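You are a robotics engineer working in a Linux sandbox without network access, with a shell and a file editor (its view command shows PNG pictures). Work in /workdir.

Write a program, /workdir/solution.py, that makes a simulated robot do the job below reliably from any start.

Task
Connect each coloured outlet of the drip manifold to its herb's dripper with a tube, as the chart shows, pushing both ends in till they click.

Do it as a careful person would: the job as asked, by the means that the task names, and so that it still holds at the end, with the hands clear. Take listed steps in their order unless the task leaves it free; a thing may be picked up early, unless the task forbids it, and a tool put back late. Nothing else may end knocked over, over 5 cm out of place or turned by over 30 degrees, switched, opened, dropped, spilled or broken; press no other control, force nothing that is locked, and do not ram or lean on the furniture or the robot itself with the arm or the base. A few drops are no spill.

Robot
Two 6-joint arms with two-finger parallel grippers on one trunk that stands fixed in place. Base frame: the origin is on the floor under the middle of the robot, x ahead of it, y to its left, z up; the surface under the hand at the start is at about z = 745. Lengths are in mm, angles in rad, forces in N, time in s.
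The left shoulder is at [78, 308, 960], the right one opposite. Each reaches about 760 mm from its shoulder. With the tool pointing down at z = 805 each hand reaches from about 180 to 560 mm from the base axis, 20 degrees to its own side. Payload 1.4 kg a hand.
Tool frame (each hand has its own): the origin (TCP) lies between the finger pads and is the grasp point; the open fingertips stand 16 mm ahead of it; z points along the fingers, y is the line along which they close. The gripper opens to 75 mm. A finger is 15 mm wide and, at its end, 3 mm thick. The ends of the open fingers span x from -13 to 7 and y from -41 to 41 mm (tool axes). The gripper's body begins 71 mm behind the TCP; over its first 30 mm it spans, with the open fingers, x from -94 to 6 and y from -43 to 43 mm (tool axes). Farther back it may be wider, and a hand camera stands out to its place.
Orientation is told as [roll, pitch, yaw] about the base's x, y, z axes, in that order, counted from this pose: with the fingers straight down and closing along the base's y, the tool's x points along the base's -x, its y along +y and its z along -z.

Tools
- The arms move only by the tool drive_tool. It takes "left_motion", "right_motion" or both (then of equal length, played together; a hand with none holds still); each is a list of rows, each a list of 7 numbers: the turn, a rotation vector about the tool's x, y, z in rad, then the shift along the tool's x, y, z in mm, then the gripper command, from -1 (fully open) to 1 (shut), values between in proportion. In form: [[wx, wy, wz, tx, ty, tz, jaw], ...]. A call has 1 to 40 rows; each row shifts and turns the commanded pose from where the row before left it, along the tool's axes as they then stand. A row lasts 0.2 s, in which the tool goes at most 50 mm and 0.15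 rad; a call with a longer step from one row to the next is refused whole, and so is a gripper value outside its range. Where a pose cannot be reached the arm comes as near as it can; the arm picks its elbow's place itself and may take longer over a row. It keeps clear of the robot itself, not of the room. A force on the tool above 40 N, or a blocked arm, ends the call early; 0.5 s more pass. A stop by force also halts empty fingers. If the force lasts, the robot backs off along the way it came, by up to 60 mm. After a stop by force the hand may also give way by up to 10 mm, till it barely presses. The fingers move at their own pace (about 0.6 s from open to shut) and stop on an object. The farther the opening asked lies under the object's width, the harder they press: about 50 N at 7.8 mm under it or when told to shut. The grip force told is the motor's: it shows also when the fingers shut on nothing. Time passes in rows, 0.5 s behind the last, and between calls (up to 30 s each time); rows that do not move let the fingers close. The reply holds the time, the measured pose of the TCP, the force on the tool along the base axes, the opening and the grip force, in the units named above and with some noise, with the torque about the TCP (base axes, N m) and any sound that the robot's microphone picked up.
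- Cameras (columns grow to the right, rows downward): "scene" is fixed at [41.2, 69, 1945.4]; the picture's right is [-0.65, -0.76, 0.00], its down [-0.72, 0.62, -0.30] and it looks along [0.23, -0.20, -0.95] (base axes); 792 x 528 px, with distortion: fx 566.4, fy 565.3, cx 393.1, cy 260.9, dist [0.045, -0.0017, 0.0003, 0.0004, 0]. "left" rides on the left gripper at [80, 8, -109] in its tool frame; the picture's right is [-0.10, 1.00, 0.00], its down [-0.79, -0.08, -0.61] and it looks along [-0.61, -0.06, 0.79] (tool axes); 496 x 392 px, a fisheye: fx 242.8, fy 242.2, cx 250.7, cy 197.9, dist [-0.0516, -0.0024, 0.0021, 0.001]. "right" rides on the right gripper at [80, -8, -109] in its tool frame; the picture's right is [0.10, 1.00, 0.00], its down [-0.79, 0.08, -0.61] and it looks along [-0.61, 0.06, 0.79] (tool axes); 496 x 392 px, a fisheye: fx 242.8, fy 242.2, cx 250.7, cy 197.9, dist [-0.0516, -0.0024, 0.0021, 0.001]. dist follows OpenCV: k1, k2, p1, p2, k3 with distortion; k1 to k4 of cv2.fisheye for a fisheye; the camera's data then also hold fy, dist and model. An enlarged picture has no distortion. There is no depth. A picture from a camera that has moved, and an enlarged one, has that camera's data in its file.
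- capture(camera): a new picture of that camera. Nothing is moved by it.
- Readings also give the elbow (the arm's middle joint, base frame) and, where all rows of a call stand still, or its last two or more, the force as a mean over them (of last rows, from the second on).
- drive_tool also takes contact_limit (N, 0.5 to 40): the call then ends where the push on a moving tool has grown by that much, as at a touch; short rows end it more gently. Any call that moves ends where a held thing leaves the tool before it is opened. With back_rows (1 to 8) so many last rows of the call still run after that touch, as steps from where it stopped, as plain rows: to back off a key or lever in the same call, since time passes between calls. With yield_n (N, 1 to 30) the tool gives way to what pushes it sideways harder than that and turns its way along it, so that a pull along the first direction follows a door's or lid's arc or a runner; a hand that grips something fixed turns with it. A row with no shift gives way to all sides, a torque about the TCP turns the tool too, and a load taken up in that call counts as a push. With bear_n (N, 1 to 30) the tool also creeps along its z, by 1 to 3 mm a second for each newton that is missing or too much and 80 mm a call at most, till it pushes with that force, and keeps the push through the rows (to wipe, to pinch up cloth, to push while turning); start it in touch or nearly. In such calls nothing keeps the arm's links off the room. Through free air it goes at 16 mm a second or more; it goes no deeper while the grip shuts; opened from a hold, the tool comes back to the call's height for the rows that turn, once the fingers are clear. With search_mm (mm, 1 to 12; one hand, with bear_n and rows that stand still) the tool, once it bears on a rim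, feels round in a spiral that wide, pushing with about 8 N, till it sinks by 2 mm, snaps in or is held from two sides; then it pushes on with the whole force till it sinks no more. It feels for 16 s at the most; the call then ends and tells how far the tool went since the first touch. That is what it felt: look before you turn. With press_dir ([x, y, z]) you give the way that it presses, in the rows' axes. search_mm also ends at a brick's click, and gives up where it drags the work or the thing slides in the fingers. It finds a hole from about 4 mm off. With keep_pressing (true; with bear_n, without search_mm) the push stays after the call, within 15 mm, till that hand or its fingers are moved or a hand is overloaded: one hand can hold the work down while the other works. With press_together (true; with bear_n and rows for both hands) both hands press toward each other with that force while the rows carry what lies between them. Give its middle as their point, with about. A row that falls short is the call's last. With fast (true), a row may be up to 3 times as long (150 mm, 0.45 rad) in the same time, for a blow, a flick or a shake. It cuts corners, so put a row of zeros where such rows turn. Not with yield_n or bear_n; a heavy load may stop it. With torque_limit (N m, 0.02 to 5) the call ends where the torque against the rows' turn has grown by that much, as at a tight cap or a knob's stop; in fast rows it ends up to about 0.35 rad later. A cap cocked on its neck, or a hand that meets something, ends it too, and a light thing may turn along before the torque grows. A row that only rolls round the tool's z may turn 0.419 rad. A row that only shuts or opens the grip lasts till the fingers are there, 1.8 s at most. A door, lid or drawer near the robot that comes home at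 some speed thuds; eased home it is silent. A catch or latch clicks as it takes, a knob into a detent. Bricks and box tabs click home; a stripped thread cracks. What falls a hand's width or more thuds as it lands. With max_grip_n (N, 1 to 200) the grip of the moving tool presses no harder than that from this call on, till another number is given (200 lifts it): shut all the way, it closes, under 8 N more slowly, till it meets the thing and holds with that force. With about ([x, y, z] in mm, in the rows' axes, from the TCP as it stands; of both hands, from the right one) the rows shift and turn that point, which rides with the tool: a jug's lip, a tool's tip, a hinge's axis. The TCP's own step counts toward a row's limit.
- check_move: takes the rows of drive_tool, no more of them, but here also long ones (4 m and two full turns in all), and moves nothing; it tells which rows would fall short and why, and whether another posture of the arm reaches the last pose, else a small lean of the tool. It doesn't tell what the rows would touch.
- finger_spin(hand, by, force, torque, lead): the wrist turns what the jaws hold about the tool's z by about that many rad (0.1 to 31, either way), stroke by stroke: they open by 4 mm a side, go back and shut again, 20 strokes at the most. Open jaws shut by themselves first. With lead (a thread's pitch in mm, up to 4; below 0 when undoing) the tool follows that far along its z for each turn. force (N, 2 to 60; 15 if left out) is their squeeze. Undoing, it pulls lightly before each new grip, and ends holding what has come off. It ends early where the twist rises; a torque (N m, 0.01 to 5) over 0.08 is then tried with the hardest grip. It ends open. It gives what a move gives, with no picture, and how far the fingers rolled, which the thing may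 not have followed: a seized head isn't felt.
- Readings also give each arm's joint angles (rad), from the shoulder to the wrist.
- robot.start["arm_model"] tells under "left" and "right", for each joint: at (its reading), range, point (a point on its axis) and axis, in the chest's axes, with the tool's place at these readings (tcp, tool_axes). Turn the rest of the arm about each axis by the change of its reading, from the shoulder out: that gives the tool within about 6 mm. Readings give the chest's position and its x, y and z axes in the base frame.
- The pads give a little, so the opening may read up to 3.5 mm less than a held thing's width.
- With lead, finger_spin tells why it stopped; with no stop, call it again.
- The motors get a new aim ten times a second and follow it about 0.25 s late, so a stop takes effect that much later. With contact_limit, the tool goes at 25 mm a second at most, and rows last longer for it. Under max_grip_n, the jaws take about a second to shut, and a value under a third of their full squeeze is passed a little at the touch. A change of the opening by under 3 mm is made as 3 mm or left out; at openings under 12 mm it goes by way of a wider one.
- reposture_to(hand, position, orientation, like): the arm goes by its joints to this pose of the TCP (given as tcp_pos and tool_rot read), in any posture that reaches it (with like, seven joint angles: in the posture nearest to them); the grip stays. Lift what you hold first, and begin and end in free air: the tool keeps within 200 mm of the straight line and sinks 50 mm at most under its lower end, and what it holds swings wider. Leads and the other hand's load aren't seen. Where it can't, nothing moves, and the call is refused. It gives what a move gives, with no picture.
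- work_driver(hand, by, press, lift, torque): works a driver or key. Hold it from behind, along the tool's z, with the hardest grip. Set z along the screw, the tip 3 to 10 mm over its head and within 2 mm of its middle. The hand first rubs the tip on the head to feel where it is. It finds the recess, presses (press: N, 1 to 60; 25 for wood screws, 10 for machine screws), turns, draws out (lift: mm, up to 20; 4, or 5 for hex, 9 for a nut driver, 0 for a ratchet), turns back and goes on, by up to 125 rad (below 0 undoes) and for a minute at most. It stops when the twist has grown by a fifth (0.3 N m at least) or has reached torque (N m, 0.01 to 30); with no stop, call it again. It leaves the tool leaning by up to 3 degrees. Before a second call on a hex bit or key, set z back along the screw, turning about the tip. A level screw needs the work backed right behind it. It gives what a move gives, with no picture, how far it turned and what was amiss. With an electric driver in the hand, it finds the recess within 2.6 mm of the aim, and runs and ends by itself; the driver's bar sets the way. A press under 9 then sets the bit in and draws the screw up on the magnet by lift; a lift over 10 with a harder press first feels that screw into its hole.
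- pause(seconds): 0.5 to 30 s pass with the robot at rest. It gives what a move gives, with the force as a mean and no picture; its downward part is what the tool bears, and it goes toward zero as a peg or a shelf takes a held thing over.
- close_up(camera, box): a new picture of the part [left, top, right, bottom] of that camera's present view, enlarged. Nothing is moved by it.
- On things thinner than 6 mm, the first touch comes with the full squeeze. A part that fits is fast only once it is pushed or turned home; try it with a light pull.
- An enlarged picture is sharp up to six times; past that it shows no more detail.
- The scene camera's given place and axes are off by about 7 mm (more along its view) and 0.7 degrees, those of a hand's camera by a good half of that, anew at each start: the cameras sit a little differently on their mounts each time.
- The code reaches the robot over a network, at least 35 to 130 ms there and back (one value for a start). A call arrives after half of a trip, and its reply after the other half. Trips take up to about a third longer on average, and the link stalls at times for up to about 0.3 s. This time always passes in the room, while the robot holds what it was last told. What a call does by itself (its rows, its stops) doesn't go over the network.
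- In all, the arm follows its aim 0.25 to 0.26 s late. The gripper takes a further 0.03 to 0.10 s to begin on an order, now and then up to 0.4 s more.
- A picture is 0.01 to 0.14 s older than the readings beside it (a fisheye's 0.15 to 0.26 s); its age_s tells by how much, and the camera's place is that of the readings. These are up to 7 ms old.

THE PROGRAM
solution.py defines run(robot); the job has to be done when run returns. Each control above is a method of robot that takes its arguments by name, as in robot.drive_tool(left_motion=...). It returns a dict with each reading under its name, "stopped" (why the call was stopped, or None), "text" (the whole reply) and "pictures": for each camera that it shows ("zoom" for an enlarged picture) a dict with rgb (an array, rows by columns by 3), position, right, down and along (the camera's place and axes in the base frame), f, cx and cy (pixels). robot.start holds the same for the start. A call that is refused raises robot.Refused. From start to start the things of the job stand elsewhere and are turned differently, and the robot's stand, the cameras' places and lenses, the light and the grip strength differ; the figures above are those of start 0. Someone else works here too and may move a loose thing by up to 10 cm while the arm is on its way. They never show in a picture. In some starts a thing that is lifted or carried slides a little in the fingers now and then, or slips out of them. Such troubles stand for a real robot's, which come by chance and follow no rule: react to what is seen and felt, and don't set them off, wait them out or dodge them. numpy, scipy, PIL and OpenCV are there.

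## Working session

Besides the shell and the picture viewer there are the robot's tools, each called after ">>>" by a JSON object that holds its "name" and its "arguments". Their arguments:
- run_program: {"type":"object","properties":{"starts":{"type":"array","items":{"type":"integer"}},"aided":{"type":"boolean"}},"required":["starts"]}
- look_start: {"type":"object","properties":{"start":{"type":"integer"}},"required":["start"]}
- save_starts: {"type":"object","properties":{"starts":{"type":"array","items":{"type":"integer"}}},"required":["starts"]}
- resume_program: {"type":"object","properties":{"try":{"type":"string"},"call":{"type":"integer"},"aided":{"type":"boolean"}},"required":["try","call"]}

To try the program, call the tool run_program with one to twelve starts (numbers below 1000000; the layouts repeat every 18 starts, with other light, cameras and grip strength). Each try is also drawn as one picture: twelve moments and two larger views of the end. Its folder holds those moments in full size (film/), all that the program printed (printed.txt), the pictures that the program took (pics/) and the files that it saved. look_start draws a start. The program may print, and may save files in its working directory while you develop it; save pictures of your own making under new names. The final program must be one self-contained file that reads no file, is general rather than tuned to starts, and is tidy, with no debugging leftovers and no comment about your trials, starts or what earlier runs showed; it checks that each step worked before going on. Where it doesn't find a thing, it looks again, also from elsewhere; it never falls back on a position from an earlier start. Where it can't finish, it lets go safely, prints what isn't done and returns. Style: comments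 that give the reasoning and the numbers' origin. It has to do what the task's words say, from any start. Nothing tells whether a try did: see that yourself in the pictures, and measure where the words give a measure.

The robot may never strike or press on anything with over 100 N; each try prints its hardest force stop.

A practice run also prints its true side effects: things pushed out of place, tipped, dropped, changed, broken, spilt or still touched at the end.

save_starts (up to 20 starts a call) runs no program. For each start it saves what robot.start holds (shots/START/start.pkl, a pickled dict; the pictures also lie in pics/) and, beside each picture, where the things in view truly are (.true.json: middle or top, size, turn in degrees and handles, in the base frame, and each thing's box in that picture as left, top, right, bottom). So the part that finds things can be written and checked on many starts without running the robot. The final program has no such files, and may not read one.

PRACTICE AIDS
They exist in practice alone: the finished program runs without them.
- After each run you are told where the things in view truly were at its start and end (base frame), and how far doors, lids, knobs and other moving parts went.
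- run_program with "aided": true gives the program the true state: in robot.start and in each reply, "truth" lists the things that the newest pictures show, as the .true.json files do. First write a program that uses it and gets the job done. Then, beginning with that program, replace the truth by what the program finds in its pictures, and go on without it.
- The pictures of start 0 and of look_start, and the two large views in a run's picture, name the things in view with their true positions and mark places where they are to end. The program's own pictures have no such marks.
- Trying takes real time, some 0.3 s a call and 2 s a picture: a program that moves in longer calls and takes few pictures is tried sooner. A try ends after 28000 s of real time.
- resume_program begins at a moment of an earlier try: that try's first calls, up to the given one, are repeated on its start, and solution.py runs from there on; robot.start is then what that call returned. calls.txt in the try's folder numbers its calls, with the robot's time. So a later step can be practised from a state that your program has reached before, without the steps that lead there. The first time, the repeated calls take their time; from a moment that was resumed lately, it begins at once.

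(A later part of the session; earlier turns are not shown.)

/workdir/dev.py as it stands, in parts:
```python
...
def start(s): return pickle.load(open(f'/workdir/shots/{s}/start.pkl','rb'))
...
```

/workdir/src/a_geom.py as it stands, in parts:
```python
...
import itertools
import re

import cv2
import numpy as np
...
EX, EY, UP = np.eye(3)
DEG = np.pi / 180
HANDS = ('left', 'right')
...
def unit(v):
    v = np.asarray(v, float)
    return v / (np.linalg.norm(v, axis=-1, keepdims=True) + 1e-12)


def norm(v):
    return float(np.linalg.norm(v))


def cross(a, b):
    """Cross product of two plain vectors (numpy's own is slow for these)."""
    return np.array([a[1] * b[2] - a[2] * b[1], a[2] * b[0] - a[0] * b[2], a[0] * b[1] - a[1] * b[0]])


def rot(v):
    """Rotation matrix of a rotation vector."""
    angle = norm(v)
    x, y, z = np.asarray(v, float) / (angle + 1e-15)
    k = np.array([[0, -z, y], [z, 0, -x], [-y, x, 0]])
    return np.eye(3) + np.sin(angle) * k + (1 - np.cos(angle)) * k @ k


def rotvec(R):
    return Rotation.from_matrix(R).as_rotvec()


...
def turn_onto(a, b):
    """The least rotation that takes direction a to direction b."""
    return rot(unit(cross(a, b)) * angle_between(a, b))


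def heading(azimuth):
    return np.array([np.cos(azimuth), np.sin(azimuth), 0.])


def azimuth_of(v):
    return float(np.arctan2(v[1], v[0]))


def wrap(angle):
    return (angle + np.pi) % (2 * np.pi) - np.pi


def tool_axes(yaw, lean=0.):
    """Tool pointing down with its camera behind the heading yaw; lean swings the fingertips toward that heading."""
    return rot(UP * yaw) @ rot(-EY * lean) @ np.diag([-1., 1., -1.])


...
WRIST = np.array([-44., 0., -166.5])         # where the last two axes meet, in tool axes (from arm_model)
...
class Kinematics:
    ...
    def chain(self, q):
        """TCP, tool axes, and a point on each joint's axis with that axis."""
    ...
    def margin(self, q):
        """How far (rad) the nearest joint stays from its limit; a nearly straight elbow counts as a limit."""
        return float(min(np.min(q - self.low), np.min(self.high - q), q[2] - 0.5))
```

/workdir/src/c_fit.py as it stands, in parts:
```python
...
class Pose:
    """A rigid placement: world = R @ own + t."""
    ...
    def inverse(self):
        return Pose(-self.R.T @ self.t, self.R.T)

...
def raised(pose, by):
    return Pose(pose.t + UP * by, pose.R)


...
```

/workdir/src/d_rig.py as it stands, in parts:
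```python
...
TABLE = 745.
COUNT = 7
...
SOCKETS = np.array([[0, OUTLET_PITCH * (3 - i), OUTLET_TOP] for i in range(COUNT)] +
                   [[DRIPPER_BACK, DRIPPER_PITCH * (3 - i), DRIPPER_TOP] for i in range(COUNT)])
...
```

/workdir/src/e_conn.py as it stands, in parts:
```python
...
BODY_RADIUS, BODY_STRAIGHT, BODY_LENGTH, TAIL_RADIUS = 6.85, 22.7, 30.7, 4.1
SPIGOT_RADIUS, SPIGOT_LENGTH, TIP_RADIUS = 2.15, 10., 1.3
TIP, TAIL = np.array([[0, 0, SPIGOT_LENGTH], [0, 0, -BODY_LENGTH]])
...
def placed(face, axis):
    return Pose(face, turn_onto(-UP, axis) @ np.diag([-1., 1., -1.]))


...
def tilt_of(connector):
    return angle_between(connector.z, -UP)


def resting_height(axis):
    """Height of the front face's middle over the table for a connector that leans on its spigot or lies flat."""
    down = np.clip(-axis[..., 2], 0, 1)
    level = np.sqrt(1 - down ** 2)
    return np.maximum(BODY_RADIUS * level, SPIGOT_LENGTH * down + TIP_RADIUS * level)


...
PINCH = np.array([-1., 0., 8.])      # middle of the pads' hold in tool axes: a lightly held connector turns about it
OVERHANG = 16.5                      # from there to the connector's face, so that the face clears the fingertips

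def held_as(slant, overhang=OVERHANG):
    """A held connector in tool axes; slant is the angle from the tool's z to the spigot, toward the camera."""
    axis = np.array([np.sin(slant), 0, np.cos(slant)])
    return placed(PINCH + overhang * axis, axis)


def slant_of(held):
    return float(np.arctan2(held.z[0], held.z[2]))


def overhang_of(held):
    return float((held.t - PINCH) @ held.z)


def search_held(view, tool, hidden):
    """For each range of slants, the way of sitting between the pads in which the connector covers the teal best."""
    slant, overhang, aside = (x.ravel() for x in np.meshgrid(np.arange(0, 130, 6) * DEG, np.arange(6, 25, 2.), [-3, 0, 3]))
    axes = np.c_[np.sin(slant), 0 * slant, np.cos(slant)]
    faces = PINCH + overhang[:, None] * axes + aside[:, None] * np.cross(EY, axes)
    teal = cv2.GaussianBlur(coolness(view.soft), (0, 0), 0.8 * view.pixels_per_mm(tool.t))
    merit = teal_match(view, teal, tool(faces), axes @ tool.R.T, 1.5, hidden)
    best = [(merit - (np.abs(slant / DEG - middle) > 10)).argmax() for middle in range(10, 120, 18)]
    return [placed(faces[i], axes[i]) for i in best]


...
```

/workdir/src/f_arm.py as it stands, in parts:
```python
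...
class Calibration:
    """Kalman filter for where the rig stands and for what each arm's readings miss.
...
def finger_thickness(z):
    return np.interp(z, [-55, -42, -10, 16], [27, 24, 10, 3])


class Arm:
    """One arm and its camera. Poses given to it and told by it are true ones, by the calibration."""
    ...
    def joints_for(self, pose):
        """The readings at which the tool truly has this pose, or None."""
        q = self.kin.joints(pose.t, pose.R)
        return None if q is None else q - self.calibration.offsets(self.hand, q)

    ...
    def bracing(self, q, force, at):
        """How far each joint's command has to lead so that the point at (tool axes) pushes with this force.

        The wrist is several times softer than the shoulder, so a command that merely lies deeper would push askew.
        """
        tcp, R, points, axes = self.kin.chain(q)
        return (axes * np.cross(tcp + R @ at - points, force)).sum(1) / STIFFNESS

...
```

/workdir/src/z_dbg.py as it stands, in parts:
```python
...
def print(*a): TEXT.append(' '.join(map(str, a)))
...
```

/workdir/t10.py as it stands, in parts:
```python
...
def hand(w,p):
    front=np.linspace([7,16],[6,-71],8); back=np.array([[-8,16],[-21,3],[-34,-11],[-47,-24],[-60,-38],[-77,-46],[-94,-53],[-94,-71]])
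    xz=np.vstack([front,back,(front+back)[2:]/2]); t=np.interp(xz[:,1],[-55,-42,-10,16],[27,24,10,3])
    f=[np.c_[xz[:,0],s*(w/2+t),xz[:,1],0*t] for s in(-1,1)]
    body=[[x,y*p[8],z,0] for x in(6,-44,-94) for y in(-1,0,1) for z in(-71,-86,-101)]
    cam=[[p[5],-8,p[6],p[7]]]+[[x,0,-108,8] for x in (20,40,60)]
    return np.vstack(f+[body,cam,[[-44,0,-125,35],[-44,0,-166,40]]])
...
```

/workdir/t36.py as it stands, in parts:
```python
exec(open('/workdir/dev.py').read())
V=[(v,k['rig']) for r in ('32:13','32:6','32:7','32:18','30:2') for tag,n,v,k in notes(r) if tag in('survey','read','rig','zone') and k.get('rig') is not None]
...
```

View /workdir/v/a.png

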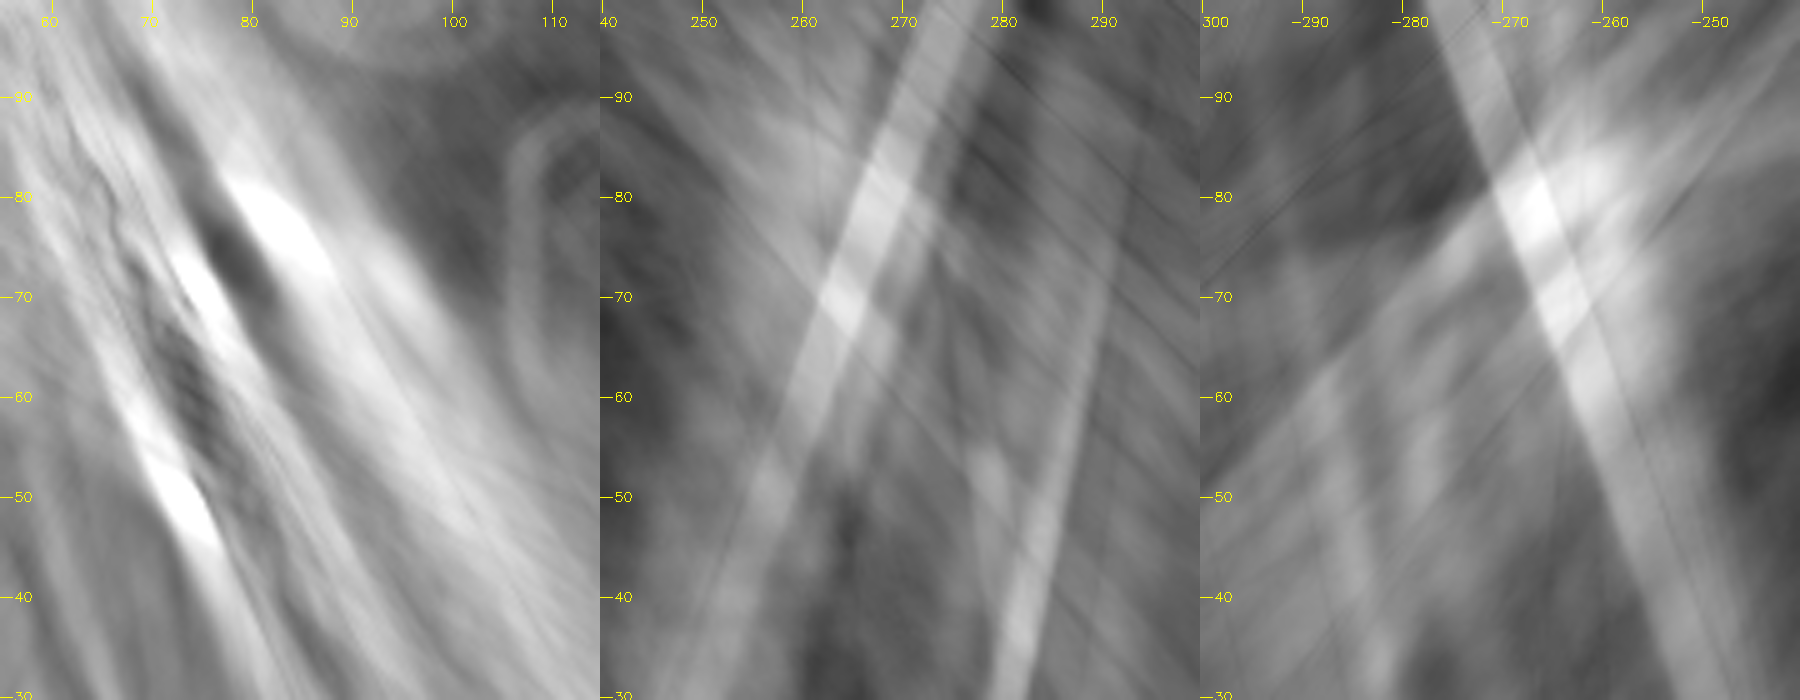

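```bash
cd /workdir; python - <<'E'
import re
p='src/a_geom.py'; s=open(p).read()
s=s.replace("import re\n","import re\nfrom collections import namedtuple\n",1)
open(p,'w').write(s)
p='src/e_conn.py'; s=open(p).read()
s=s.replace("OVERHANG = 16.5                      #","OVERHANG = 16.                       #")
s=s.replace('''def search_held(''','''def offset_of(held):
    """How far the connector's axis passes by the middle of the pads, on the side of the fingertips."""
    return float((held.t - PINCH) @ cross(held.z, EY))


def search_held(''',1)
open(p,'w').write(s)
E
cat > src/g_room.py <<'E'


# ---------------------------------------------------------------- what the hand has to keep clear of

@functools.lru_cache
def hand_shape(opening):
    """Balls (centre in tool axes, radius) that outline the hand, so close that no socket fits between them.

    The fingers' outline was measured in pictures; the body's size is the data sheet's.
    """
    back = lambda z: np.interp(z, [-53, 16], [-94, -8])
    outline = [(x, z) for z in np.linspace(16, -53, 6) for x in np.linspace(back(z), 7, 2 - int(back(z) / 16))[1:]] \
        + [(back(z), z) for z in np.linspace(16, -53, 14)]
    # The fingertips may come nearer to things than the rest: their place is known best.
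    fingers = [[x, side * (opening / 2 + finger_thickness(z)), z, -5 * (z > 0)] for side in (-1, 1) for x, z in outline]
    body = [[x, y, z, 0] for x in np.linspace(-94, 6, 7) for y in np.linspace(-43, 43, 6) for z in (-71, -101)
            if z == -71 or abs(y) == 43 or x in (-94, 6)]
    camera = [[20, 0, -108, 8], [40, 0, -108, 8], [60, 0, -110, 8], [86, 0, -122, 20]]
    wrist = [[-44, 0, -125, 35], [*WRIST, 40]]
    balls = np.array(fingers + body + camera + wrist, float)
    return balls[:, :3], balls[:, 3]


SIGHT_LINE = np.linspace([80, 0, -109], [8, 0, 28], 6)      # from the camera to a held connector's tip


def outside(*excess):
    """Distance to a box or cylinder from how far a point exceeds it in each of its directions; negative inside."""
    excess = np.array(np.broadcast_arrays(*excess))
    return np.linalg.norm(np.maximum(excess, 0), axis=0) + np.minimum(excess.max(0), 0)


def between(value, low, high):
    return np.maximum(low - value, value - high)


def body_distance(points):
    """Distance to the robot's base plate and the arms' columns, sized by where check_move stops the hand."""
    x, y, z = points.T
    plate = outside(x - 163, np.abs(y) - 441, between(z, 809, 859))
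    from_axis = np.hypot(x - 60, np.abs(y) - 300)
    return np.min([plate, outside(from_axis - 110, between(z, 830, 868)), outside(from_axis - 64, between(z, 830, 985))], 0)


def rig_distance(points, filled, spared=None):
    """Distance of points in the rig's frame to manifold, planter, plants, plugs and all sockets but the spared one."""
    x, y, z = points.T
    pipe = outside(np.hypot(x, z - 24) - np.where(np.abs(y) > 193, 17.5, 14.5), between(y, -232, 262))
    feet = outside(np.abs(x) - 31, between(np.abs(y), 193, 215), z - 8)
    walls = np.maximum(between(x, 72, 232), np.abs(y) - 275)
    planter = np.minimum(outside(walls, z - 70), outside(between(walls, -10, 0), z - 80))
    plants = outside(between(x, 170, 225), np.abs(y) - 255, z - 140)
    apart = np.hypot(x - SOCKETS[:, :1], y - SOCKETS[:, 1:2])
    sockets = outside(apart - 12.3, z - SOCKETS[:, 2:])[np.arange(len(SOCKETS)) != spared]
    plugs = outside(apart - BODY_RADIUS, z - SOCKETS[:, 2:] - BODY_LENGTH)[sorted(filled)]
    return np.min([pipe, feet, planter, plants, *sockets, *plugs], 0)


def arch_distance(points, pair):
    """Distance of points in the rig's frame to where the arch between two plugs may be, or the room under it.

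    The tube leaves both plugs straight up, but the arch may lean to either side, mostly by less than 25 degrees.
    """
    a, b = SOCKETS[list(pair)] + UP * BODY_LENGTH
    span, along = norm((b - a)[:2]), unit((b - a) * [1, 1, 0])
    s = np.linspace(0, 1, 20)
    blend, rise = s * s * (3 - 2 * s), 215 - 0.55 * norm(b - a)
    x, z = (points - a) @ along, points[:, 2]
    height = np.interp(x, span * blend, a[2] + (b[2] - a[2]) * blend + 3 * s * (1 - s) * rise)
    sway = np.tan(25 * DEG) * np.clip(z - np.interp(x, [0, span], [a[2], b[2]]), 0, 0.75 * rise)
    return outside(np.abs((points - a) @ cross(UP, along)) - sway, between(x, 0, span), z - height)


def chord_distance(points, pairs):
    """Level distance of points in the rig's frame to the nearest line between the sockets of one of the pairs."""
    lines = [np.linspace(*SOCKETS[list(pair), :2], 12) for pair in pairs] or [np.full((1, 2), 1e4)]
    return np.linalg.norm(np.atleast_2d(points)[:, None, :2] - np.vstack(lines), axis=2).min(1)


def tightness(value, least, ample):
    """A cost: nothing from ample on, 1 at least, and prohibitive below that."""
    return np.inf if value < least else (max(ample - value, 0) / (ample - least)) ** 2


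class Room:
    """What stands on the table, and what it costs an arm to take a pose among it."""

    def __init__(self, calibration, filled=(), joined=()):
        self.calibration, self.filled, self.joined = calibration, set(filled), list(joined)
        self.failures = []      # tool poses in which something has just gone wrong

    def changed(self, filled=(), joined=(), emptied=()):
        """The room as it will be with these sockets filled, these pairs joined and these sockets emptied."""
        return Room(self.calibration, self.filled.union(filled, *joined) - set(emptied), self.joined + list(joined))

    def free_sockets(self):
        return [i for i in range(len(SOCKETS)) if i not in self.filled]

    def posture_cost(self, arm, q):
        """Nearness of these joint readings to the joints' limits and to the robot's body, which it avoids as if the
        fingers were wide open."""
        cost = tightness(arm.kin.margin(q), 0.02, 0.2) if q is not None else np.inf
        if cost < np.inf:
            centres, radii = hand_shape(75.)
            tcp, R, joints, _ = arm.kin.chain(q)
            clear = body_distance(np.vstack([centres @ R.T + tcp, joints[3]])) - np.r_[np.maximum(radii, 0), 40]
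            cost += tightness(clear.min(), 2, 16)
        return cost

    def arch_cost(self, placement, opening):
        """The fingers may push an arch aside. But the camera's stalk would hook it, and it may hide the socket."""
        centres, radii = hand_shape(opening)
        points = placement(np.vstack([centres, SIGHT_LINE]))
        clear = np.min([arch_distance(points, pair) for pair in self.joined], 0) - np.r_[radii, [0] * len(SIGHT_LINE)]
        among, in_sight = np.split(np.clip((15 - clear) / 25, 0, 1), [len(centres)])
        camera = centres[:, 0] > 10
        return 3 * among[~camera].mean() + 5 * among[camera].max() ** 2 + 1.5 * in_sight.mean()

    def cost(self, arm, pose, opening, socket=None):
        cost = self.posture_cost(arm, arm.joints_for(pose))
        if cost < np.inf:
            centres, radii = hand_shape(opening)
            placement = self.calibration.rig().inverse() @ pose
            points = placement(centres)
            cost += 2 * tightness((rig_distance(points, self.filled, socket) - radii).min(), 3, 14)
            cost += tightness((points[:, 2] - radii)[centres[:, 2] < -20].min(), 6, 24)
            cost += self.arch_cost(placement, opening) if self.joined and cost < np.inf else 0
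            for other in self.failures:
                cost += 1.5 * (norm(pose.t - other.t) < 40) * np.exp(-(norm(rotvec(pose.R.T @ other.R)) / 0.45) ** 2)
        return cost
E
cat > src/h_plan.py <<'E'


# ---------------------------------------------------------------- choosing grasps

GRASP_SLANT = 72 * DEG      # with less, the palm meets the table or the tube's arch
PUSH_SLANT = 20 * DEG       # the push then points nearly at the wrist, and the camera stays high
MOST_PUSH = 35.             # covers the 25 N that the tightest fit takes, with joint friction; the arm stops at 40 N
HELD_WIDTH = 13.
TUBE_SPAN = 320.            # between the faces of a loose tube's connectors
# A tube that is plugged in at one end arches over and comes down about this far away, its free connector leaning
# so far from the vertical (outlet, dripper).
SPAN, LANDING_TILT = (250., 228.), (56 * DEG, 42 * DEG)
AZIMUTHS = np.arange(-180, 180, 5) * DEG

Grasp = namedtuple('Grasp', 'R opening back')           # back: how far behind the connector's face the pads close
Stand = namedtuple('Stand', 'socket yaw azimuth')       # azimuth: where the tube leads from the hand


def cheapest(options, *stages):
    """Of options (cost, choice), the one that costs least with each stage's cost added. Later stages are the dearer
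    ones to reckon and are skipped where an option has lost already."""
    best = (np.inf, None)
    for cost, choice in sorted(options, key=lambda option: option[0]):
        for stage in stages:
            cost += stage(choice) if cost < best[0] else 0
        if cost < best[0]:
            best = cost, choice
    return best


def grasp_pose(connector, grasp):
    """The tool pose of this grasp, as low as the table lets the fingertips get."""
    pose = Pose(connector([0, 0, -grasp.back]) - grasp.R @ PINCH, grasp.R)
    return raised(pose, max(0., TABLE - pose(hand_shape(grasp.opening)[0])[:, 2].min()))


def shallowness(connector, grasp):
    """How far the table keeps the middle of the pads above the connector's axis."""
    return grasp_pose(connector, grasp)(PINCH)[2] - connector([0, 0, -grasp.back])[2]


def cheapest_grasp(room, arm, connector, options):
    """Options are (cost, (roll, twist, slant, opening, back)). The hand may be rolled about the connector's axis,
    and twisted about its own: closing turns the connector into line."""
    @functools.lru_cache
    def build(option):
        roll, twist, slant, opening, back = option
        R = rot(connector.z * roll) @ tool_axes(azimuth_of(-connector.z), slant - tilt_of(connector)) @ rot(UP * twist)
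        return Grasp(R, opening, back), grasp_pose(connector, Grasp(R, opening, back))

    def in_view(option):      # the base plate must not hide the connector
        return tightness(body_distance(np.linspace(build(option)[1](arm.mount.t), connector(TIP), 24)).min(), 3, 15)

    cost, option = cheapest(options, lambda o: 0 if arm.margin(build(o)[1]) > 0 else np.inf,
                            lambda o: 3 * tightness(-shallowness(connector, build(o)[0]), -10, -3), in_view,
                            lambda o: room.cost(arm, build(o)[1], o[3]),
                            lambda o: 0.3 * room.posture_cost(arm, arm.joints_for(raised(build(o)[1], 45))))
    return cost, option and build(option)[0]


def awkwardness(tilt, roll, twist, opening):
    """A roll lifts one finger off a connector that lies flat; a twisted hand needs a wider opening."""
    return (roll * np.sin(tilt) ** 3 / (22 * DEG)) ** 2 + (roll / (80 * DEG)) ** 2 + (twist / (20 * DEG)) ** 2 \
        + (0.3 + abs(twist) / (15 * DEG)) * (opening < 30)


def best_grasp(room, arm, connector, coarse=False):
    """The least cost at which this arm can take the connector for plugging, and the grasp for that."""
    tilt = tilt_of(connector)
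    rolls = np.arange(-60, 61, 30 if coarse else 15) * DEG
    twists = [0.] if coarse else np.array([0, -14, 14, -28, 28]) * DEG
    slants = [s for s in np.arange(28, 93, 8) * DEG if -30 * DEG < s - tilt < 40 * DEG]
    # A connector that lies flat, or is turned into line, ends up about 2 mm farther out of the fingers.
    back = lambda twist: OVERHANG - 1.5 * (tilt > 75 * DEG) - abs(twist) / (14 * DEG)
    options = [(awkwardness(tilt, roll, twist, opening) + ((slant - GRASP_SLANT) / (25 * DEG)) ** 2,
                (roll, twist, slant, opening, back(twist)))
               for roll, twist, slant, opening in itertools.product(rolls, twists, slants, (34., 23.))]
    best = cheapest_grasp(room, arm, connector, [option for option in options if option[0] < 4])
    return best if best[0] < 4.5 else (np.inf, None)


def any_grasp(room, arm, connector):
    """Like best_grasp, but just for moving the connector to a better place: at any slant, either way round, and if
    need be by the tube behind it."""
    tilt = tilt_of(connector)
    options = [(awkwardness(tilt, roll, twist, opening) + (lean / (40 * DEG)) ** 2 + about / 6 + (back > BODY_LENGTH),
                (roll, twist + about, tilt + lean, opening, back))
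               for roll, twist, about, lean, opening, back in itertools.product(
                   np.arange(-45, 46, 15) * DEG, np.array([0, -20, 20, -35, 35]) * DEG, (0, np.pi),
                   np.arange(-72, 49, 12) * DEG, (34., 23.), (13., 48.)) if abs(lean) < 50 * DEG]
    return cheapest_grasp(room, arm, connector, [option for option in options if option[0] < 6])


def holds_well(held, slack=0.):
    """Once pivoted, the face has to clear the fingertips (10 mm) while the pads hold more than the tapered tail."""
    overhang = overhang_of(held) + offset_of(held) * np.sin(slant_of(held) - PUSH_SLANT)
    return 12.5 - 0.5 * slack < overhang < 20.5 + slack and -4 - slack < offset_of(held) < 5 + slack


# ---------------------------------------------------------------- choosing how to stand at a socket

def plug_pose(top, yaw, held, height=-SPIGOT_LENGTH):
    """The tool pose that holds the connector upright with its tip this high over a socket's top."""
    R = tool_axes(yaw, slant_of(held))
    R = turn_onto(R @ held.z, -UP) @ R
    return Pose(top + UP * height - R @ held(TIP), R)


def pushing_cost(room, arm, socket, pose, force, at):
    """The cost of a pose at a socket. The command leads it by the joints' give and has to be allowed as well."""
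    cost = room.cost(arm, pose, 26., socket)
    if cost < np.inf:
        q = arm.joints_for(pose)
        cost += 0.5 * room.posture_cost(arm, q + arm.bracing(q, force, at))
    return cost


def best_plugging(room, arm, stands, slant=None):
    """Of stands (cost, stand), the one in which a connector is best pushed home: cost, stand and slant.

    Unless the slant is given, it is still to be set by pivoting, which ends some degrees off.
    """
    def push(choice, off=0.):
        stand, held = choice[0], held_as(choice[1] + off)
        pose = plug_pose(room.calibration.rig()(SOCKETS[stand.socket]), stand.yaw, held)
        return pushing_cost(room, arm, stand.socket, pose, -UP * MOST_PUSH, held(TIP))

    slants = PUSH_SLANT + np.array([0, 9, -9, -18]) * DEG if slant is None else [slant]
    offs = [lambda choice, off=off: 0.2 * min(push(choice, off * DEG), 3.) for off in (7, -7) if slant is None]
    cost, choice = cheapest([(cost + ((s - PUSH_SLANT) / (16 * DEG)) ** 2, (stand, s)) for cost, stand in stands for s in slants],
                            push, *offs)
    return cost, *(choice or (None, None))


def best_pivoting(room, arm, stands, slant, wanted):
    """Of stands (cost, stand), the one in which a connector is best pivoted to the wanted slant: cost, stand and
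    the hand's lean. The spigot should start about 40 degrees off the vertical at most, or it may jam."""
    def pivot(choice, ahead, height):
        (socket, yaw, _), R = choice[0], tool_axes(choice[0].yaw, choice[1])
        pose = Pose(room.calibration.rig()(SOCKETS[socket]) + way * ahead * heading(yaw) + height * UP - R @ PINCH, R)
        return 0.7 * pushing_cost(room, arm, socket, pose, -5 * way * heading(yaw), PINCH)

    way = np.sign(slant - wanted)
    liked = float(np.clip(slant - 40 * DEG, wanted + 6 * DEG, 45 * DEG)) if way > 0 else wanted
    options = [(cost + (change / (10 * DEG)) ** 2, (stand, liked + change))
               for cost, stand in stands for change in np.array([0, 6, -6, 12, -12]) * DEG]
    # The pads begin the swing 32 mm beside the socket's middle and end it 9 mm beside it.
    cost, choice = cheapest(options, lambda choice: pivot(choice, 9, 21), lambda choice: pivot(choice, 32, 15))
    return cost, *(choice or (None, None))


def tube_needed(room, first, socket, yaw):
    """How much tube it takes from the plug at first to a hand at the socket; from 265 mm on it is taut.

    The tube leaves the fingers about 70 mm from the socket on the palm's side, and bends with a radius of about 18 mm.
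    """
    back = room.calibration.rig().R @ (SOCKETS[first] - SOCKETS[socket])
    ahead, aside = back @ heading(yaw) - 70, abs(back @ heading(yaw + np.pi / 2)) - 18
    return 30 + np.hypot(np.hypot(ahead, aside), back[2]) + 18 * np.arctan2(max(aside, 0), ahead)


def tethered_stands(room, first, socket):
    """Stands for the free end of a tube that is plugged in at first. The tube leaves the hand on the palm's side;
    with the palm turned from the plug, it has to go round the hand."""
    back = azimuth_of(room.calibration.rig().R @ (SOCKETS[first] - SOCKETS[socket]))
    return [((turn / (100 * DEG)) ** 4 + 0.2 * (turn / (80 * DEG)) ** 2
             + 2 * tightness(-tube_needed(room, first, socket, back + turn), -262, -205), Stand(socket, back + turn, back))
            for turn in np.arange(-140, 141, 10) * DEG]


def tethered_stations(room, first):
    """Stands for pivoting such a free end at any free socket. In a light grip, the tube should neither be bent
    sharply nor drag over an arch."""
    stations = []
    for socket in room.free_sockets():
        line = np.linspace(SOCKETS[first], SOCKETS[socket], 10)
        cost = tightness(norm(line[-1] - line[0]), 90, 125) + 0.7 * (chord_distance(line, room.joined).min() < 12)
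        stations += [(cost + own + 0.5 * ((stand.yaw - stand.azimuth) / (60 * DEG)) ** 2, stand)
                     for own, stand in tethered_stands(room, first, socket)[::2]]
    return stations


def finishing_cost(room, arm, first, second):
    """What it costs this arm to pivot the free end of the tube at first and to plug it in at second."""
    cost = best_plugging(room, arm, tethered_stands(room, first, second))[0]
    return cost + best_pivoting(room, arm, tethered_stations(room, first), GRASP_SLANT, PUSH_SLANT)[0] if cost < np.inf else cost


# ---------------------------------------------------------------- choosing where a tube comes to lie

def flat_at(point, azimuth):
    """A connector lying on the table with its tube toward the azimuth."""
    return placed([point[0], point[1], TABLE + BODY_RADIUS], -heading(azimuth))


def landing(room, socket, azimuth):
    """How the free connector comes to rest when the tube is laid from this socket toward the azimuth."""
    tilt = LANDING_TILT[socket >= COUNT]
    axis = np.sin(tilt) * heading(azimuth) - np.cos(tilt) * UP
    face = room.calibration.rig()(SOCKETS[socket]) + SPAN[socket >= COUNT] * heading(azimuth)
    return placed([face[0], face[1], TABLE + resting_height(axis)], axis)


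def is_clear(room, connector, by=0.):
    points = room.calibration.rig().inverse()(connector([TIP, TAIL / 2, TAIL * 1.4]))
    return rig_distance(points, room.filled).min() > by


def lands_freely(room, connector):
    """On bare table between the planter's back and the table's edge, which lies 110 mm or more before the manifold."""
    return -95 < room.calibration.rig().inverse()(connector(TIP))[0] < 228 and is_clear(room, connector, 8)


def landing_costs(room, arms, first, second):
    """For each of the azimuths in which the free end may lie: what it costs to take it there and to plug it in."""
    finishing = {arm: finishing_cost(room, arm, first, second) for arm in arms}
    least, costs = min(finishing.values()), np.full(len(AZIMUTHS), np.inf)
    for i, azimuth in enumerate(AZIMUTHS):
        free_end = landing(room, first, azimuth)
        if least < np.inf and lands_freely(room, free_end):
            costs[i] = cheapest([(cost, arm) for arm, cost in finishing.items()],
                                lambda arm: best_grasp(room, arm, free_end, coarse=True)[0])[0]
    return np.minimum(costs, least + 7)      # from elsewhere it can be moved, with some risk


def laying_costs(room, socket):
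    """For each of the azimuths: the cost of setting a hanging end down that way and drawing the tube to the socket.

    That line should lead away from the arches, or the hand drags one along, and end on bare table.
    """
    costs = []
    for azimuth in AZIMUTHS:
        line = SOCKETS[socket] + np.outer(np.arange(0, 301, 30), room.calibration.rig().R.T @ heading(azimuth))
        clear, on_table = chord_distance(line, room.joined), line[line[:, 0] > -70]
        costs.append((max(min(clear[0], 75) + 15 - clear[1:].min(), 0) / 15) ** 2 + ((len(line) - len(on_table)) / 4) ** 2
                     + 1.5 * (rig_distance(on_table[-1:] * [1, 1, 0] + 20 * UP, ())[0] < 0) + 3 * (line[-1, 0] > 250))
    return np.array(costs)


def trailing_stands(socket, costs_at):
    """For each yaw, the stand with the best azimuth for a loose tube; costs_at(turns) gives each azimuth's cost."""
    stands = []
    for yaw in AZIMUTHS[::2]:
        turns = wrap(yaw - AZIMUTHS)
        costs = costs_at(turns) + (turns / (50 * DEG)) ** 2 + np.where(np.abs(turns) > 66 * DEG, np.inf, 0)
        stands.append((float(costs.min()), Stand(socket, yaw, AZIMUTHS[costs.argmin()])))
    return stands


def loose_stations(room):
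    """Stands for pivoting a loose tube's connector at any free socket."""
    stations = []
    for socket in room.free_sockets():
        laying = laying_costs(room, socket)
        stations += [option for option in trailing_stands(socket, lambda turns: laying)[::2] if option[0] < 4]
    return stations


def starting_stands(room, socket, landings):
    """Stands for a tube's first end, each behind the cost of what follows from it (landings, by azimuth)."""
    def costs_at(turns):
        # The tube's stiffness draws the free end about a third of the way to the hand's yaw, give or take 6 degrees.
        misses = wrap(AZIMUTHS - (AZIMUTHS + 0.35 * turns)[:, None]) / (6 * DEG + 0.05 * np.abs(turns)[:, None])
        shares = np.exp(-0.5 * misses ** 2)
        return laying + shares @ np.minimum(landings, 1e3) / shares.sum(1)

    laying = laying_costs(room, socket)
    return [option for option in trailing_stands(socket, costs_at) if option[0] < 100]


def release_pose(bed, held, turn, lean):
    """The tool pose that holds the connector just over the bed, with the tube leading the same way."""
    R = tool_axes(azimuth_of(-bed.z) + turn + np.pi * (slant_of(held) < 0), lean)
    lowest = min((R @ held(TIP))[2], (R @ held(TAIL))[2], (R @ held.t)[2] - BODY_RADIUS, (R @ PINCH)[2] - 10)
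    return Pose([*(bed.t - R @ held.t)[:2], TABLE + 4 - lowest], R)


def best_release(room, arm, held, beds, *stages):
    """Of beds (cost, connector pose), the one in which the held connector is best let go, and the tool pose for it."""
    options = [(cost + (turn / (30 * DEG)) ** 2 + ((abs(slant_of(held)) - lean * np.sign(slant_of(held)) - tilt_of(bed)) / (60 * DEG)) ** 2,
                (bed, release_pose(bed, held, turn, lean)))
               for cost, bed in beds for turn in np.array([0, -25, 25]) * DEG for lean in np.array([-25, -10, 10, 30]) * DEG]
    return cheapest(options, lambda choice: room.cost(arm, choice[1], 30.), *stages)[1] or (None, None)


def best_bed(room, arm, arms, held, others):
    """Where to put down a loose tube so that one of its ends can be taken well: the bed of the held end and the
    tool pose to let go in."""
    rig, beds, near_ends = room.calibration.rig(), [], {}
    for x, y, side, azimuth in itertools.product((-50, 0, 50), (320, 370, 420), (-1, 1), np.arange(-80, 81, 20) * DEG):
        near = flat_at(rig([x, side * y, 0]), azimuth)
        far = flat_at(near.t + TUBE_SPAN * heading(azimuth), azimuth + np.pi)
        tube = rig.inverse()(np.linspace(near.t, far.t, 11))
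        cost = (azimuth / (60 * DEG)) ** 2 + sum(norm(c.t - near.t) < 45 for c in others) \
            + tightness(rig_distance(tube, room.filled).min(), -30, 20) + max(0., np.abs(tube[:, 1]).max() - 480) / 50
        for bed, doubt in ((near, 0), (far, 1)):      # the end that hangs comes down less surely
            beds.append((cost + doubt + norm(bed.t - arm.pose.t) / 400, bed))
            near_ends[bed] = near
    taking = functools.lru_cache(lambda near: min(best_grasp(room, other, near, coarse=True)[0] for other in arms))
    return best_release(room, arm, held, [bed for bed in beds if bed[0] < 8], lambda choice: taking(near_ends[choice[0]]))
E
cat > t13.py <<'E'
exec(open('/workdir/dev.py').read())
from multiprocessing import Pool
class R: pass
RIG=[(284,-194),(284,-154),(338,-2),(328,-200),(328,-196),(268,-190),(379,48),(280,-248),(328,2),(282,-128),(326,0),(230,-104),(330,4),(329,98),(230,-172),(334,-10),(282,-142),(274,-154)]
M=[1,0,4,2,3,6,5]
ORDER=list(map(int,sys.argv[1]))
def one(s):
    r=R(); r.start=start(s); arms=[Arm(r,h) for h in HANDS]; cal=Calibration(Pose([*RIG[s],745])); room=Room(cal); t=time.time()
    for a in arms: a.calibration=cal
    out=f'{s} {RIG[s]}'; tot=[]
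    d=lambda a:f'{wrap(a)/DEG:.0f}'
    for o in ORDER:
        pair=(o,7+M[o]); LC={f:landing_costs(room.changed([f]),arms,f,sum(pair)-f) for f in pair}
        stands=sum([starting_stands(room,f,LC[f]) for f in pair],[]); LS=loose_stations(room)
        P={a:(best_plugging(room,a,stands),best_pivoting(room,a,LS,76*DEG,PUSH_SLANT)) for a in arms}
        a=min(arms,key=lambda a:P[a][0][0]+P[a][1][0]); (c,st,sl),(cp,sp,lean)=P[a]; other=max(v[0][0]+v[1][0] for v in P.values()); tot.append(c+cp)
        if st is None or sp is None: out+=f'\n   {o}: none'
        else:
            f=st.socket; sec=sum(pair)-f; r2=room.changed([f]); L=st.azimuth+0.35*wrap(st.yaw-st.azimuth); e=landing(room,f,L)
            a2=min(arms,key=lambda a:min(best_grasp(r2,a,e)[0],7)+finishing_cost(r2,a,f,sec)); c2,s2,sl2=best_plugging(r2,a2,tethered_stands(r2,f,sec)); c3,s3,_=best_pivoting(r2,a2,tethered_stations(r2,f),GRASP_SLANT,PUSH_SLANT)
            out+=f'\n   {o}: {c+cp:.1f} ({other:.1f}) {a.hand[0]} piv {sp.socket} y{d(sp.yaw)} a{d(sp.azimuth)} [{cp:.1f}] plug {f} y{d(st.yaw)} a{d(st.azimuth)} s{d(sl)} [{best_plugging(room,a,[(0,st)])[0]:.1f}] -> {a2.hand[0]} L{d(L)} g{best_grasp(r2,a2,e)[0]:.1f}'
            if s2 and s3: out+=f' piv {s3.socket} y{d(s3.yaw)} [{c3:.1f}] plug {sec} y{d(s2.yaw)} s{d(sl2)} [{c2:.1f}] need {tube_needed(room,f,sec,s2.yaw):.0f}'
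        room=room.changed(joined=[pair])
    return out+f'  t={time.time()-t:.0f}' if os.environ.get('V') else f'{s} '+' '.join(f'{x:4.1f}' for x in tot)+f' = {sum(tot):.1f}'
with Pool(2) as P:
    for o in P.map(one,list(map(int,sys.argv[2:])),1): print(o)
E
export OMP_NUM_THREADS=1 OPENBLAS_NUM_THREADS=1; V=1 python t13.py 3421506 2 14 7 6
```

```text
2 (338, -2)
   3: 2.0 (2.2) r piv 0 y40 a40 [0.0] plug 3 y110 a105 s20 [0.0] -> l L107 g0.0 piv 0 y-90 [0.0] plug 9 y-125 s20 [0.0] need 113
   4: 2.1 (2.7) l piv 0 y40 a40 [0.0] plug 4 y-70 a-100 s20 [0.0] -> r L-89 g0.0 piv 12 y119 [0.1] plug 10 y128 s20 [1.3] need 187
   2: 3.7 (6.7) l piv 0 y40 a40 [0.0] plug 11 y-110 a-115 s29 [1.6] -> r L-113 g0.3 piv 13 y90 [0.0] plug 2 y-41 s29 [1.0] need 139
   1: 0.3 (0.8) l piv 0 y40 a40 [0.0] plug 7 y90 a105 s20 [0.0] -> l L100 g0.1 piv 0 y27 [0.0] plug 1 y46 s20 [0.0] need 127
   5: 0.3 (0.9) r piv 6 y-60 a-60 [0.0] plug 13 y-90 a-105 s20 [0.0] -> r L-100 g0.1 piv 6 y-27 [0.0] plug 5 y-56 s20 [0.1] need 125
   0: 6.2 (6.8) l piv 6 y-80 a-80 [0.8] plug 0 y70 a95 s20 [0.9] -> l L86 g0.2 piv 8 y-111 [2.8] plug 8 y-121 s20 [1.1] need 166
   6: 6.3 (6.4) l piv 6 y-80 a-80 [0.8] plug 6 y-80 a-100 s29 [1.2] -> r L-93 g0.1 piv 12 y111 [2.8] plug 12 y121 s20 [1.1] need 166  t=8
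14 (230, -172)
   3: 7.0 (8.1) r piv 7 y80 a80 [0.0] plug 9 y110 a110 s20 [0.0] -> l L110 g1.8 piv 7 y-90 [0.0] plug 3 y35 s20 [2.9] need 108
   4: 10.0 (10.1) r piv 7 y100 a100 [0.0] plug 10 y-80 a-80 s11 [1.1] -> r L-80 ginf piv 12 y90 [0.0] plug 4 y-12 s2 [2.0] need 131
   2: 5.7 (17.0) r piv 7 y100 a100 [0.0] plug 11 y-100 a-115 s11 [0.9] -> r L-110 g0.8 piv 13 y70 [0.1] plug 2 y-1 s11 [2.0] need 178
   1: 3.6 (6.5) r piv 7 y100 a100 [0.0] plug 1 y40 a85 s2 [2.0] -> l L69 g0.4 piv 7 y-134 [0.0] plug 7 y-134 s20 [0.0] need 127
   5: 10.0 (inf) r piv 13 y-100 a-100 [0.0] plug 5 y-30 a-35 s2 [2.0] -> r L-33 ginf piv 13 y74 [0.7] plug 13 y74 s20 [0.2] need 181
   0: 10.5 (18.8) r piv 0 y20 a60 [3.8] plug 0 y40 a70 s2 [3.2] -> l L60 g0.0 piv 8 y-151 [2.0] plug 8 y-151 s20 [0.9] need 125
   6: 19.9 (inf) r piv 12 y-40 a-25 [4.6] plug 6 y-40 a-65 s2 [3.5] -> r L-56 ginf piv 12 y-109 [3.1] plug 12 y-109 s20 [1.3] need 152  t=10
7 (280, -248)
   3: 5.9 (7.6) r piv 0 y80 a80 [0.0] plug 9 y110 a105 s20 [0.0] -> r L107 g2.1 piv 5 y61 [0.0] plug 3 y95 s20 [0.4] need 164
   4: 6.3 (inf) r piv 0 y80 a80 [0.0] plug 4 y-80 a-105 s2 [1.4] -> r L-96 g1.2 piv 6 y70 [0.4] plug 10 y-92 s20 [0.7] need 159
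   2: 3.4 (12.4) r piv 0 y80 a80 [0.0] plug 11 y-110 a-115 s11 [0.6] -> r L-113 g0.7 piv 6 y42 [0.0] plug 2 y-71 s20 [0.9] need 144
   1: 1.2 (2.1) r piv 6 y-80 a-80 [0.0] plug 7 y90 a90 s20 [0.0] -> l L90 g0.0 piv 0 y27 [0.4] plug 1 y46 s11 [0.8] need 127
   5: 1.4 (inf) r piv 6 y-80 a-80 [0.0] plug 13 y-120 a-125 s20 [0.0] -> r L-123 g0.3 piv 5 y-66 [0.2] plug 5 y14 s11 [0.9] need 181
   0: 6.6 (8.8) r piv 6 y-80 a-80 [0.8] plug 0 y70 a75 s11 [1.5] -> l L73 g0.0 piv 8 y-131 [2.8] plug 8 y-121 s29 [1.4] need 166
   6: 8.8 (inf) r piv 6 y-80 a-80 [0.8] plug 6 y-90 a-105 s11 [1.1] -> r L-100 g1.9 piv 12 y-109 [2.2] plug 12 y-119 s20 [0.9] need 139  t=9
6 (379, 48)
   3: 2.0 (2.0) l piv 0 y-100 a-100 [0.0] plug 9 y-130 a-140 s11 [0.3] -> l L-136 g0.0 piv 0 y-42 [0.0] plug 3 y35 s20 [0.0] need 108
   4: 3.8 (5.4) l piv 0 y40 a40 [0.0] plug 10 y-140 a-135 s2 [1.8] -> r L-137 g0.1 piv 5 y47 [0.0] plug 4 y-12 s20 [0.1] need 131
   2: 4.1 (6.8) l piv 0 y40 a40 [0.0] plug 11 y-100 a-120 s29 [1.5] -> r L-113 g0.3 piv 13 y90 [0.0] plug 2 y-31 s29 [1.1] need 144
   1: 0.2 (1.3) l piv 0 y40 a40 [0.0] plug 7 y100 a110 s20 [0.1] -> l L106 g0.0 piv 0 y27 [0.0] plug 1 y36 s20 [0.0] need 125
   5: 0.5 (0.5) r piv 6 y-60 a-60 [0.0] plug 13 y-90 a-100 s20 [0.3] -> r L-96 g0.0 piv 6 y-27 [0.0] plug 5 y-36 s20 [0.0] need 125
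   0: 6.6 (inf) l piv 6 y-80 a-80 [0.8] plug 0 y70 a100 s20 [0.9] -> l L89 g0.3 piv 8 y-111 [2.8] plug 8 y-111 s20 [1.2] need 180
   6: 5.7 (6.1) l piv 6 y-80 a-80 [0.8] plug 6 y-80 a-90 s20 [0.9] -> r L-86 g0.0 piv 12 y111 [2.8] plug 12 y121 s20 [1.1] need 166  t=7
```

```bash
cd /workdir; cat > t37.py <<'E'
exec(open('/workdir/dev.py').read())
class R: pass
RIG=[(284,-194),(284,-154),(338,-2),(328,-200),(328,-196),(268,-190),(379,48),(280,-248),(328,2),(282,-128),(326,0),(230,-104),(330,4),(329,98),(230,-172),(334,-10),(282,-142),(274,-154)]
s=int(sys.argv[1]); r=R(); r.start=start(s); arms=[Arm(r,h) for h in HANDS]; cal=Calibration(Pose([*RIG[s],745])); room=Room(cal)
for a in arms: a.calibration=cal
print(arms[1].kin.low/DEG,arms[1].kin.high/DEG)
ch=lambda c:'.' if c>9.4 else str(int(c+.5))
Y=AZIMUTHS[::2]
print(' '*5,'  '.join(['-180     -90      0        90       ']*4))
for k in map(int,sys.argv[2:]):
  for a in arms:
    rows=[''.join(ch(best_plugging(room,a,[(0,Stand(k,y,y))],sl*DEG)[0]) for y in Y) for sl in (20,5)]
    rows.append(''.join(ch(best_pivoting(room,a,[(0,Stand(k,y,y))],72*DEG,15*DEG)[0]) for y in Y))
    rows.append(''.join(ch(best_grasp(room,a,landing(room,k,y))[0]) if lands_freely(room,landing(room,k,y)) else ' ' for y in Y))
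    if set(''.join(rows))-set('. '): print(f'{k:2d} {a.hand[0]} ','| '.join(rows))
E
python t37.py 14 2 3 4 5 6 9 10 11 12 13
```

```text
[-148.  -88.    2.  -88.    2. -118.] [173. 118. 175.  88. 178. 118.]
      -180     -90      0        90         -180     -90      0        90         -180     -90      0        90         -180     -90      0        90       
 2 l  ....................................| .........122........................| .......21.......1100122.............|        .. .               10..      
 2 r  ....................................| ...............1111111..............| ............221100012........2......|        .. .               ....      
 3 l  .....................12.............| ....................................| .......212......21012...............|        .. .               . ..      
 3 r  ....................................| ................111111..............| ...........222211001........12......|        .. .               . ..      
 4 l  .......1101.........................| ....................................| .......211..........................|        ....               . ..      
 4 r  ....................................| ................11..................| ..........22.....2..........1.......|        ..23               . ..      
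 5 r  ....................................| ....................................| ....................................|        32223.             . ..      
 6 r  ....................................| ....................1...............| ....................................|        22334...           . ..      
 9 l  ..1000000000000000..0001............| .111111111111111111111111...........| ..2100000000000000000013............|     .. .                     2 ..   
 9 r  ...........0000000000000000000000...| ..........111111111111111111111111..| ...........10000000000000000000003..|     .. .                     . ..   
10 l  .........1000001....................| ....................................| ......20000000000002................|     ..                         ..   
10 r  ..........0000000000000000000000....| .........111111111111111111111111...| ..........1000000000000000000001....|     ..                         ..   
11 l  ....................................| ....................................| .........111111.....................|     ....                     . ..   
11 r  ........10000000000000000000001.....| .......2111111111111111111111112....| ........20000000000000000000002.....|     ..21                     . ..   
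12 r  .......0000000000000000000000.......| ......111111111111111111111111......| .......1000000000000000000001.......|     .10011122                . ..   
13 r  .....10000000000000000000001........| ....2111111111111111111111112.......| .....20000000000000000000002........|     001111122                . ..   
```

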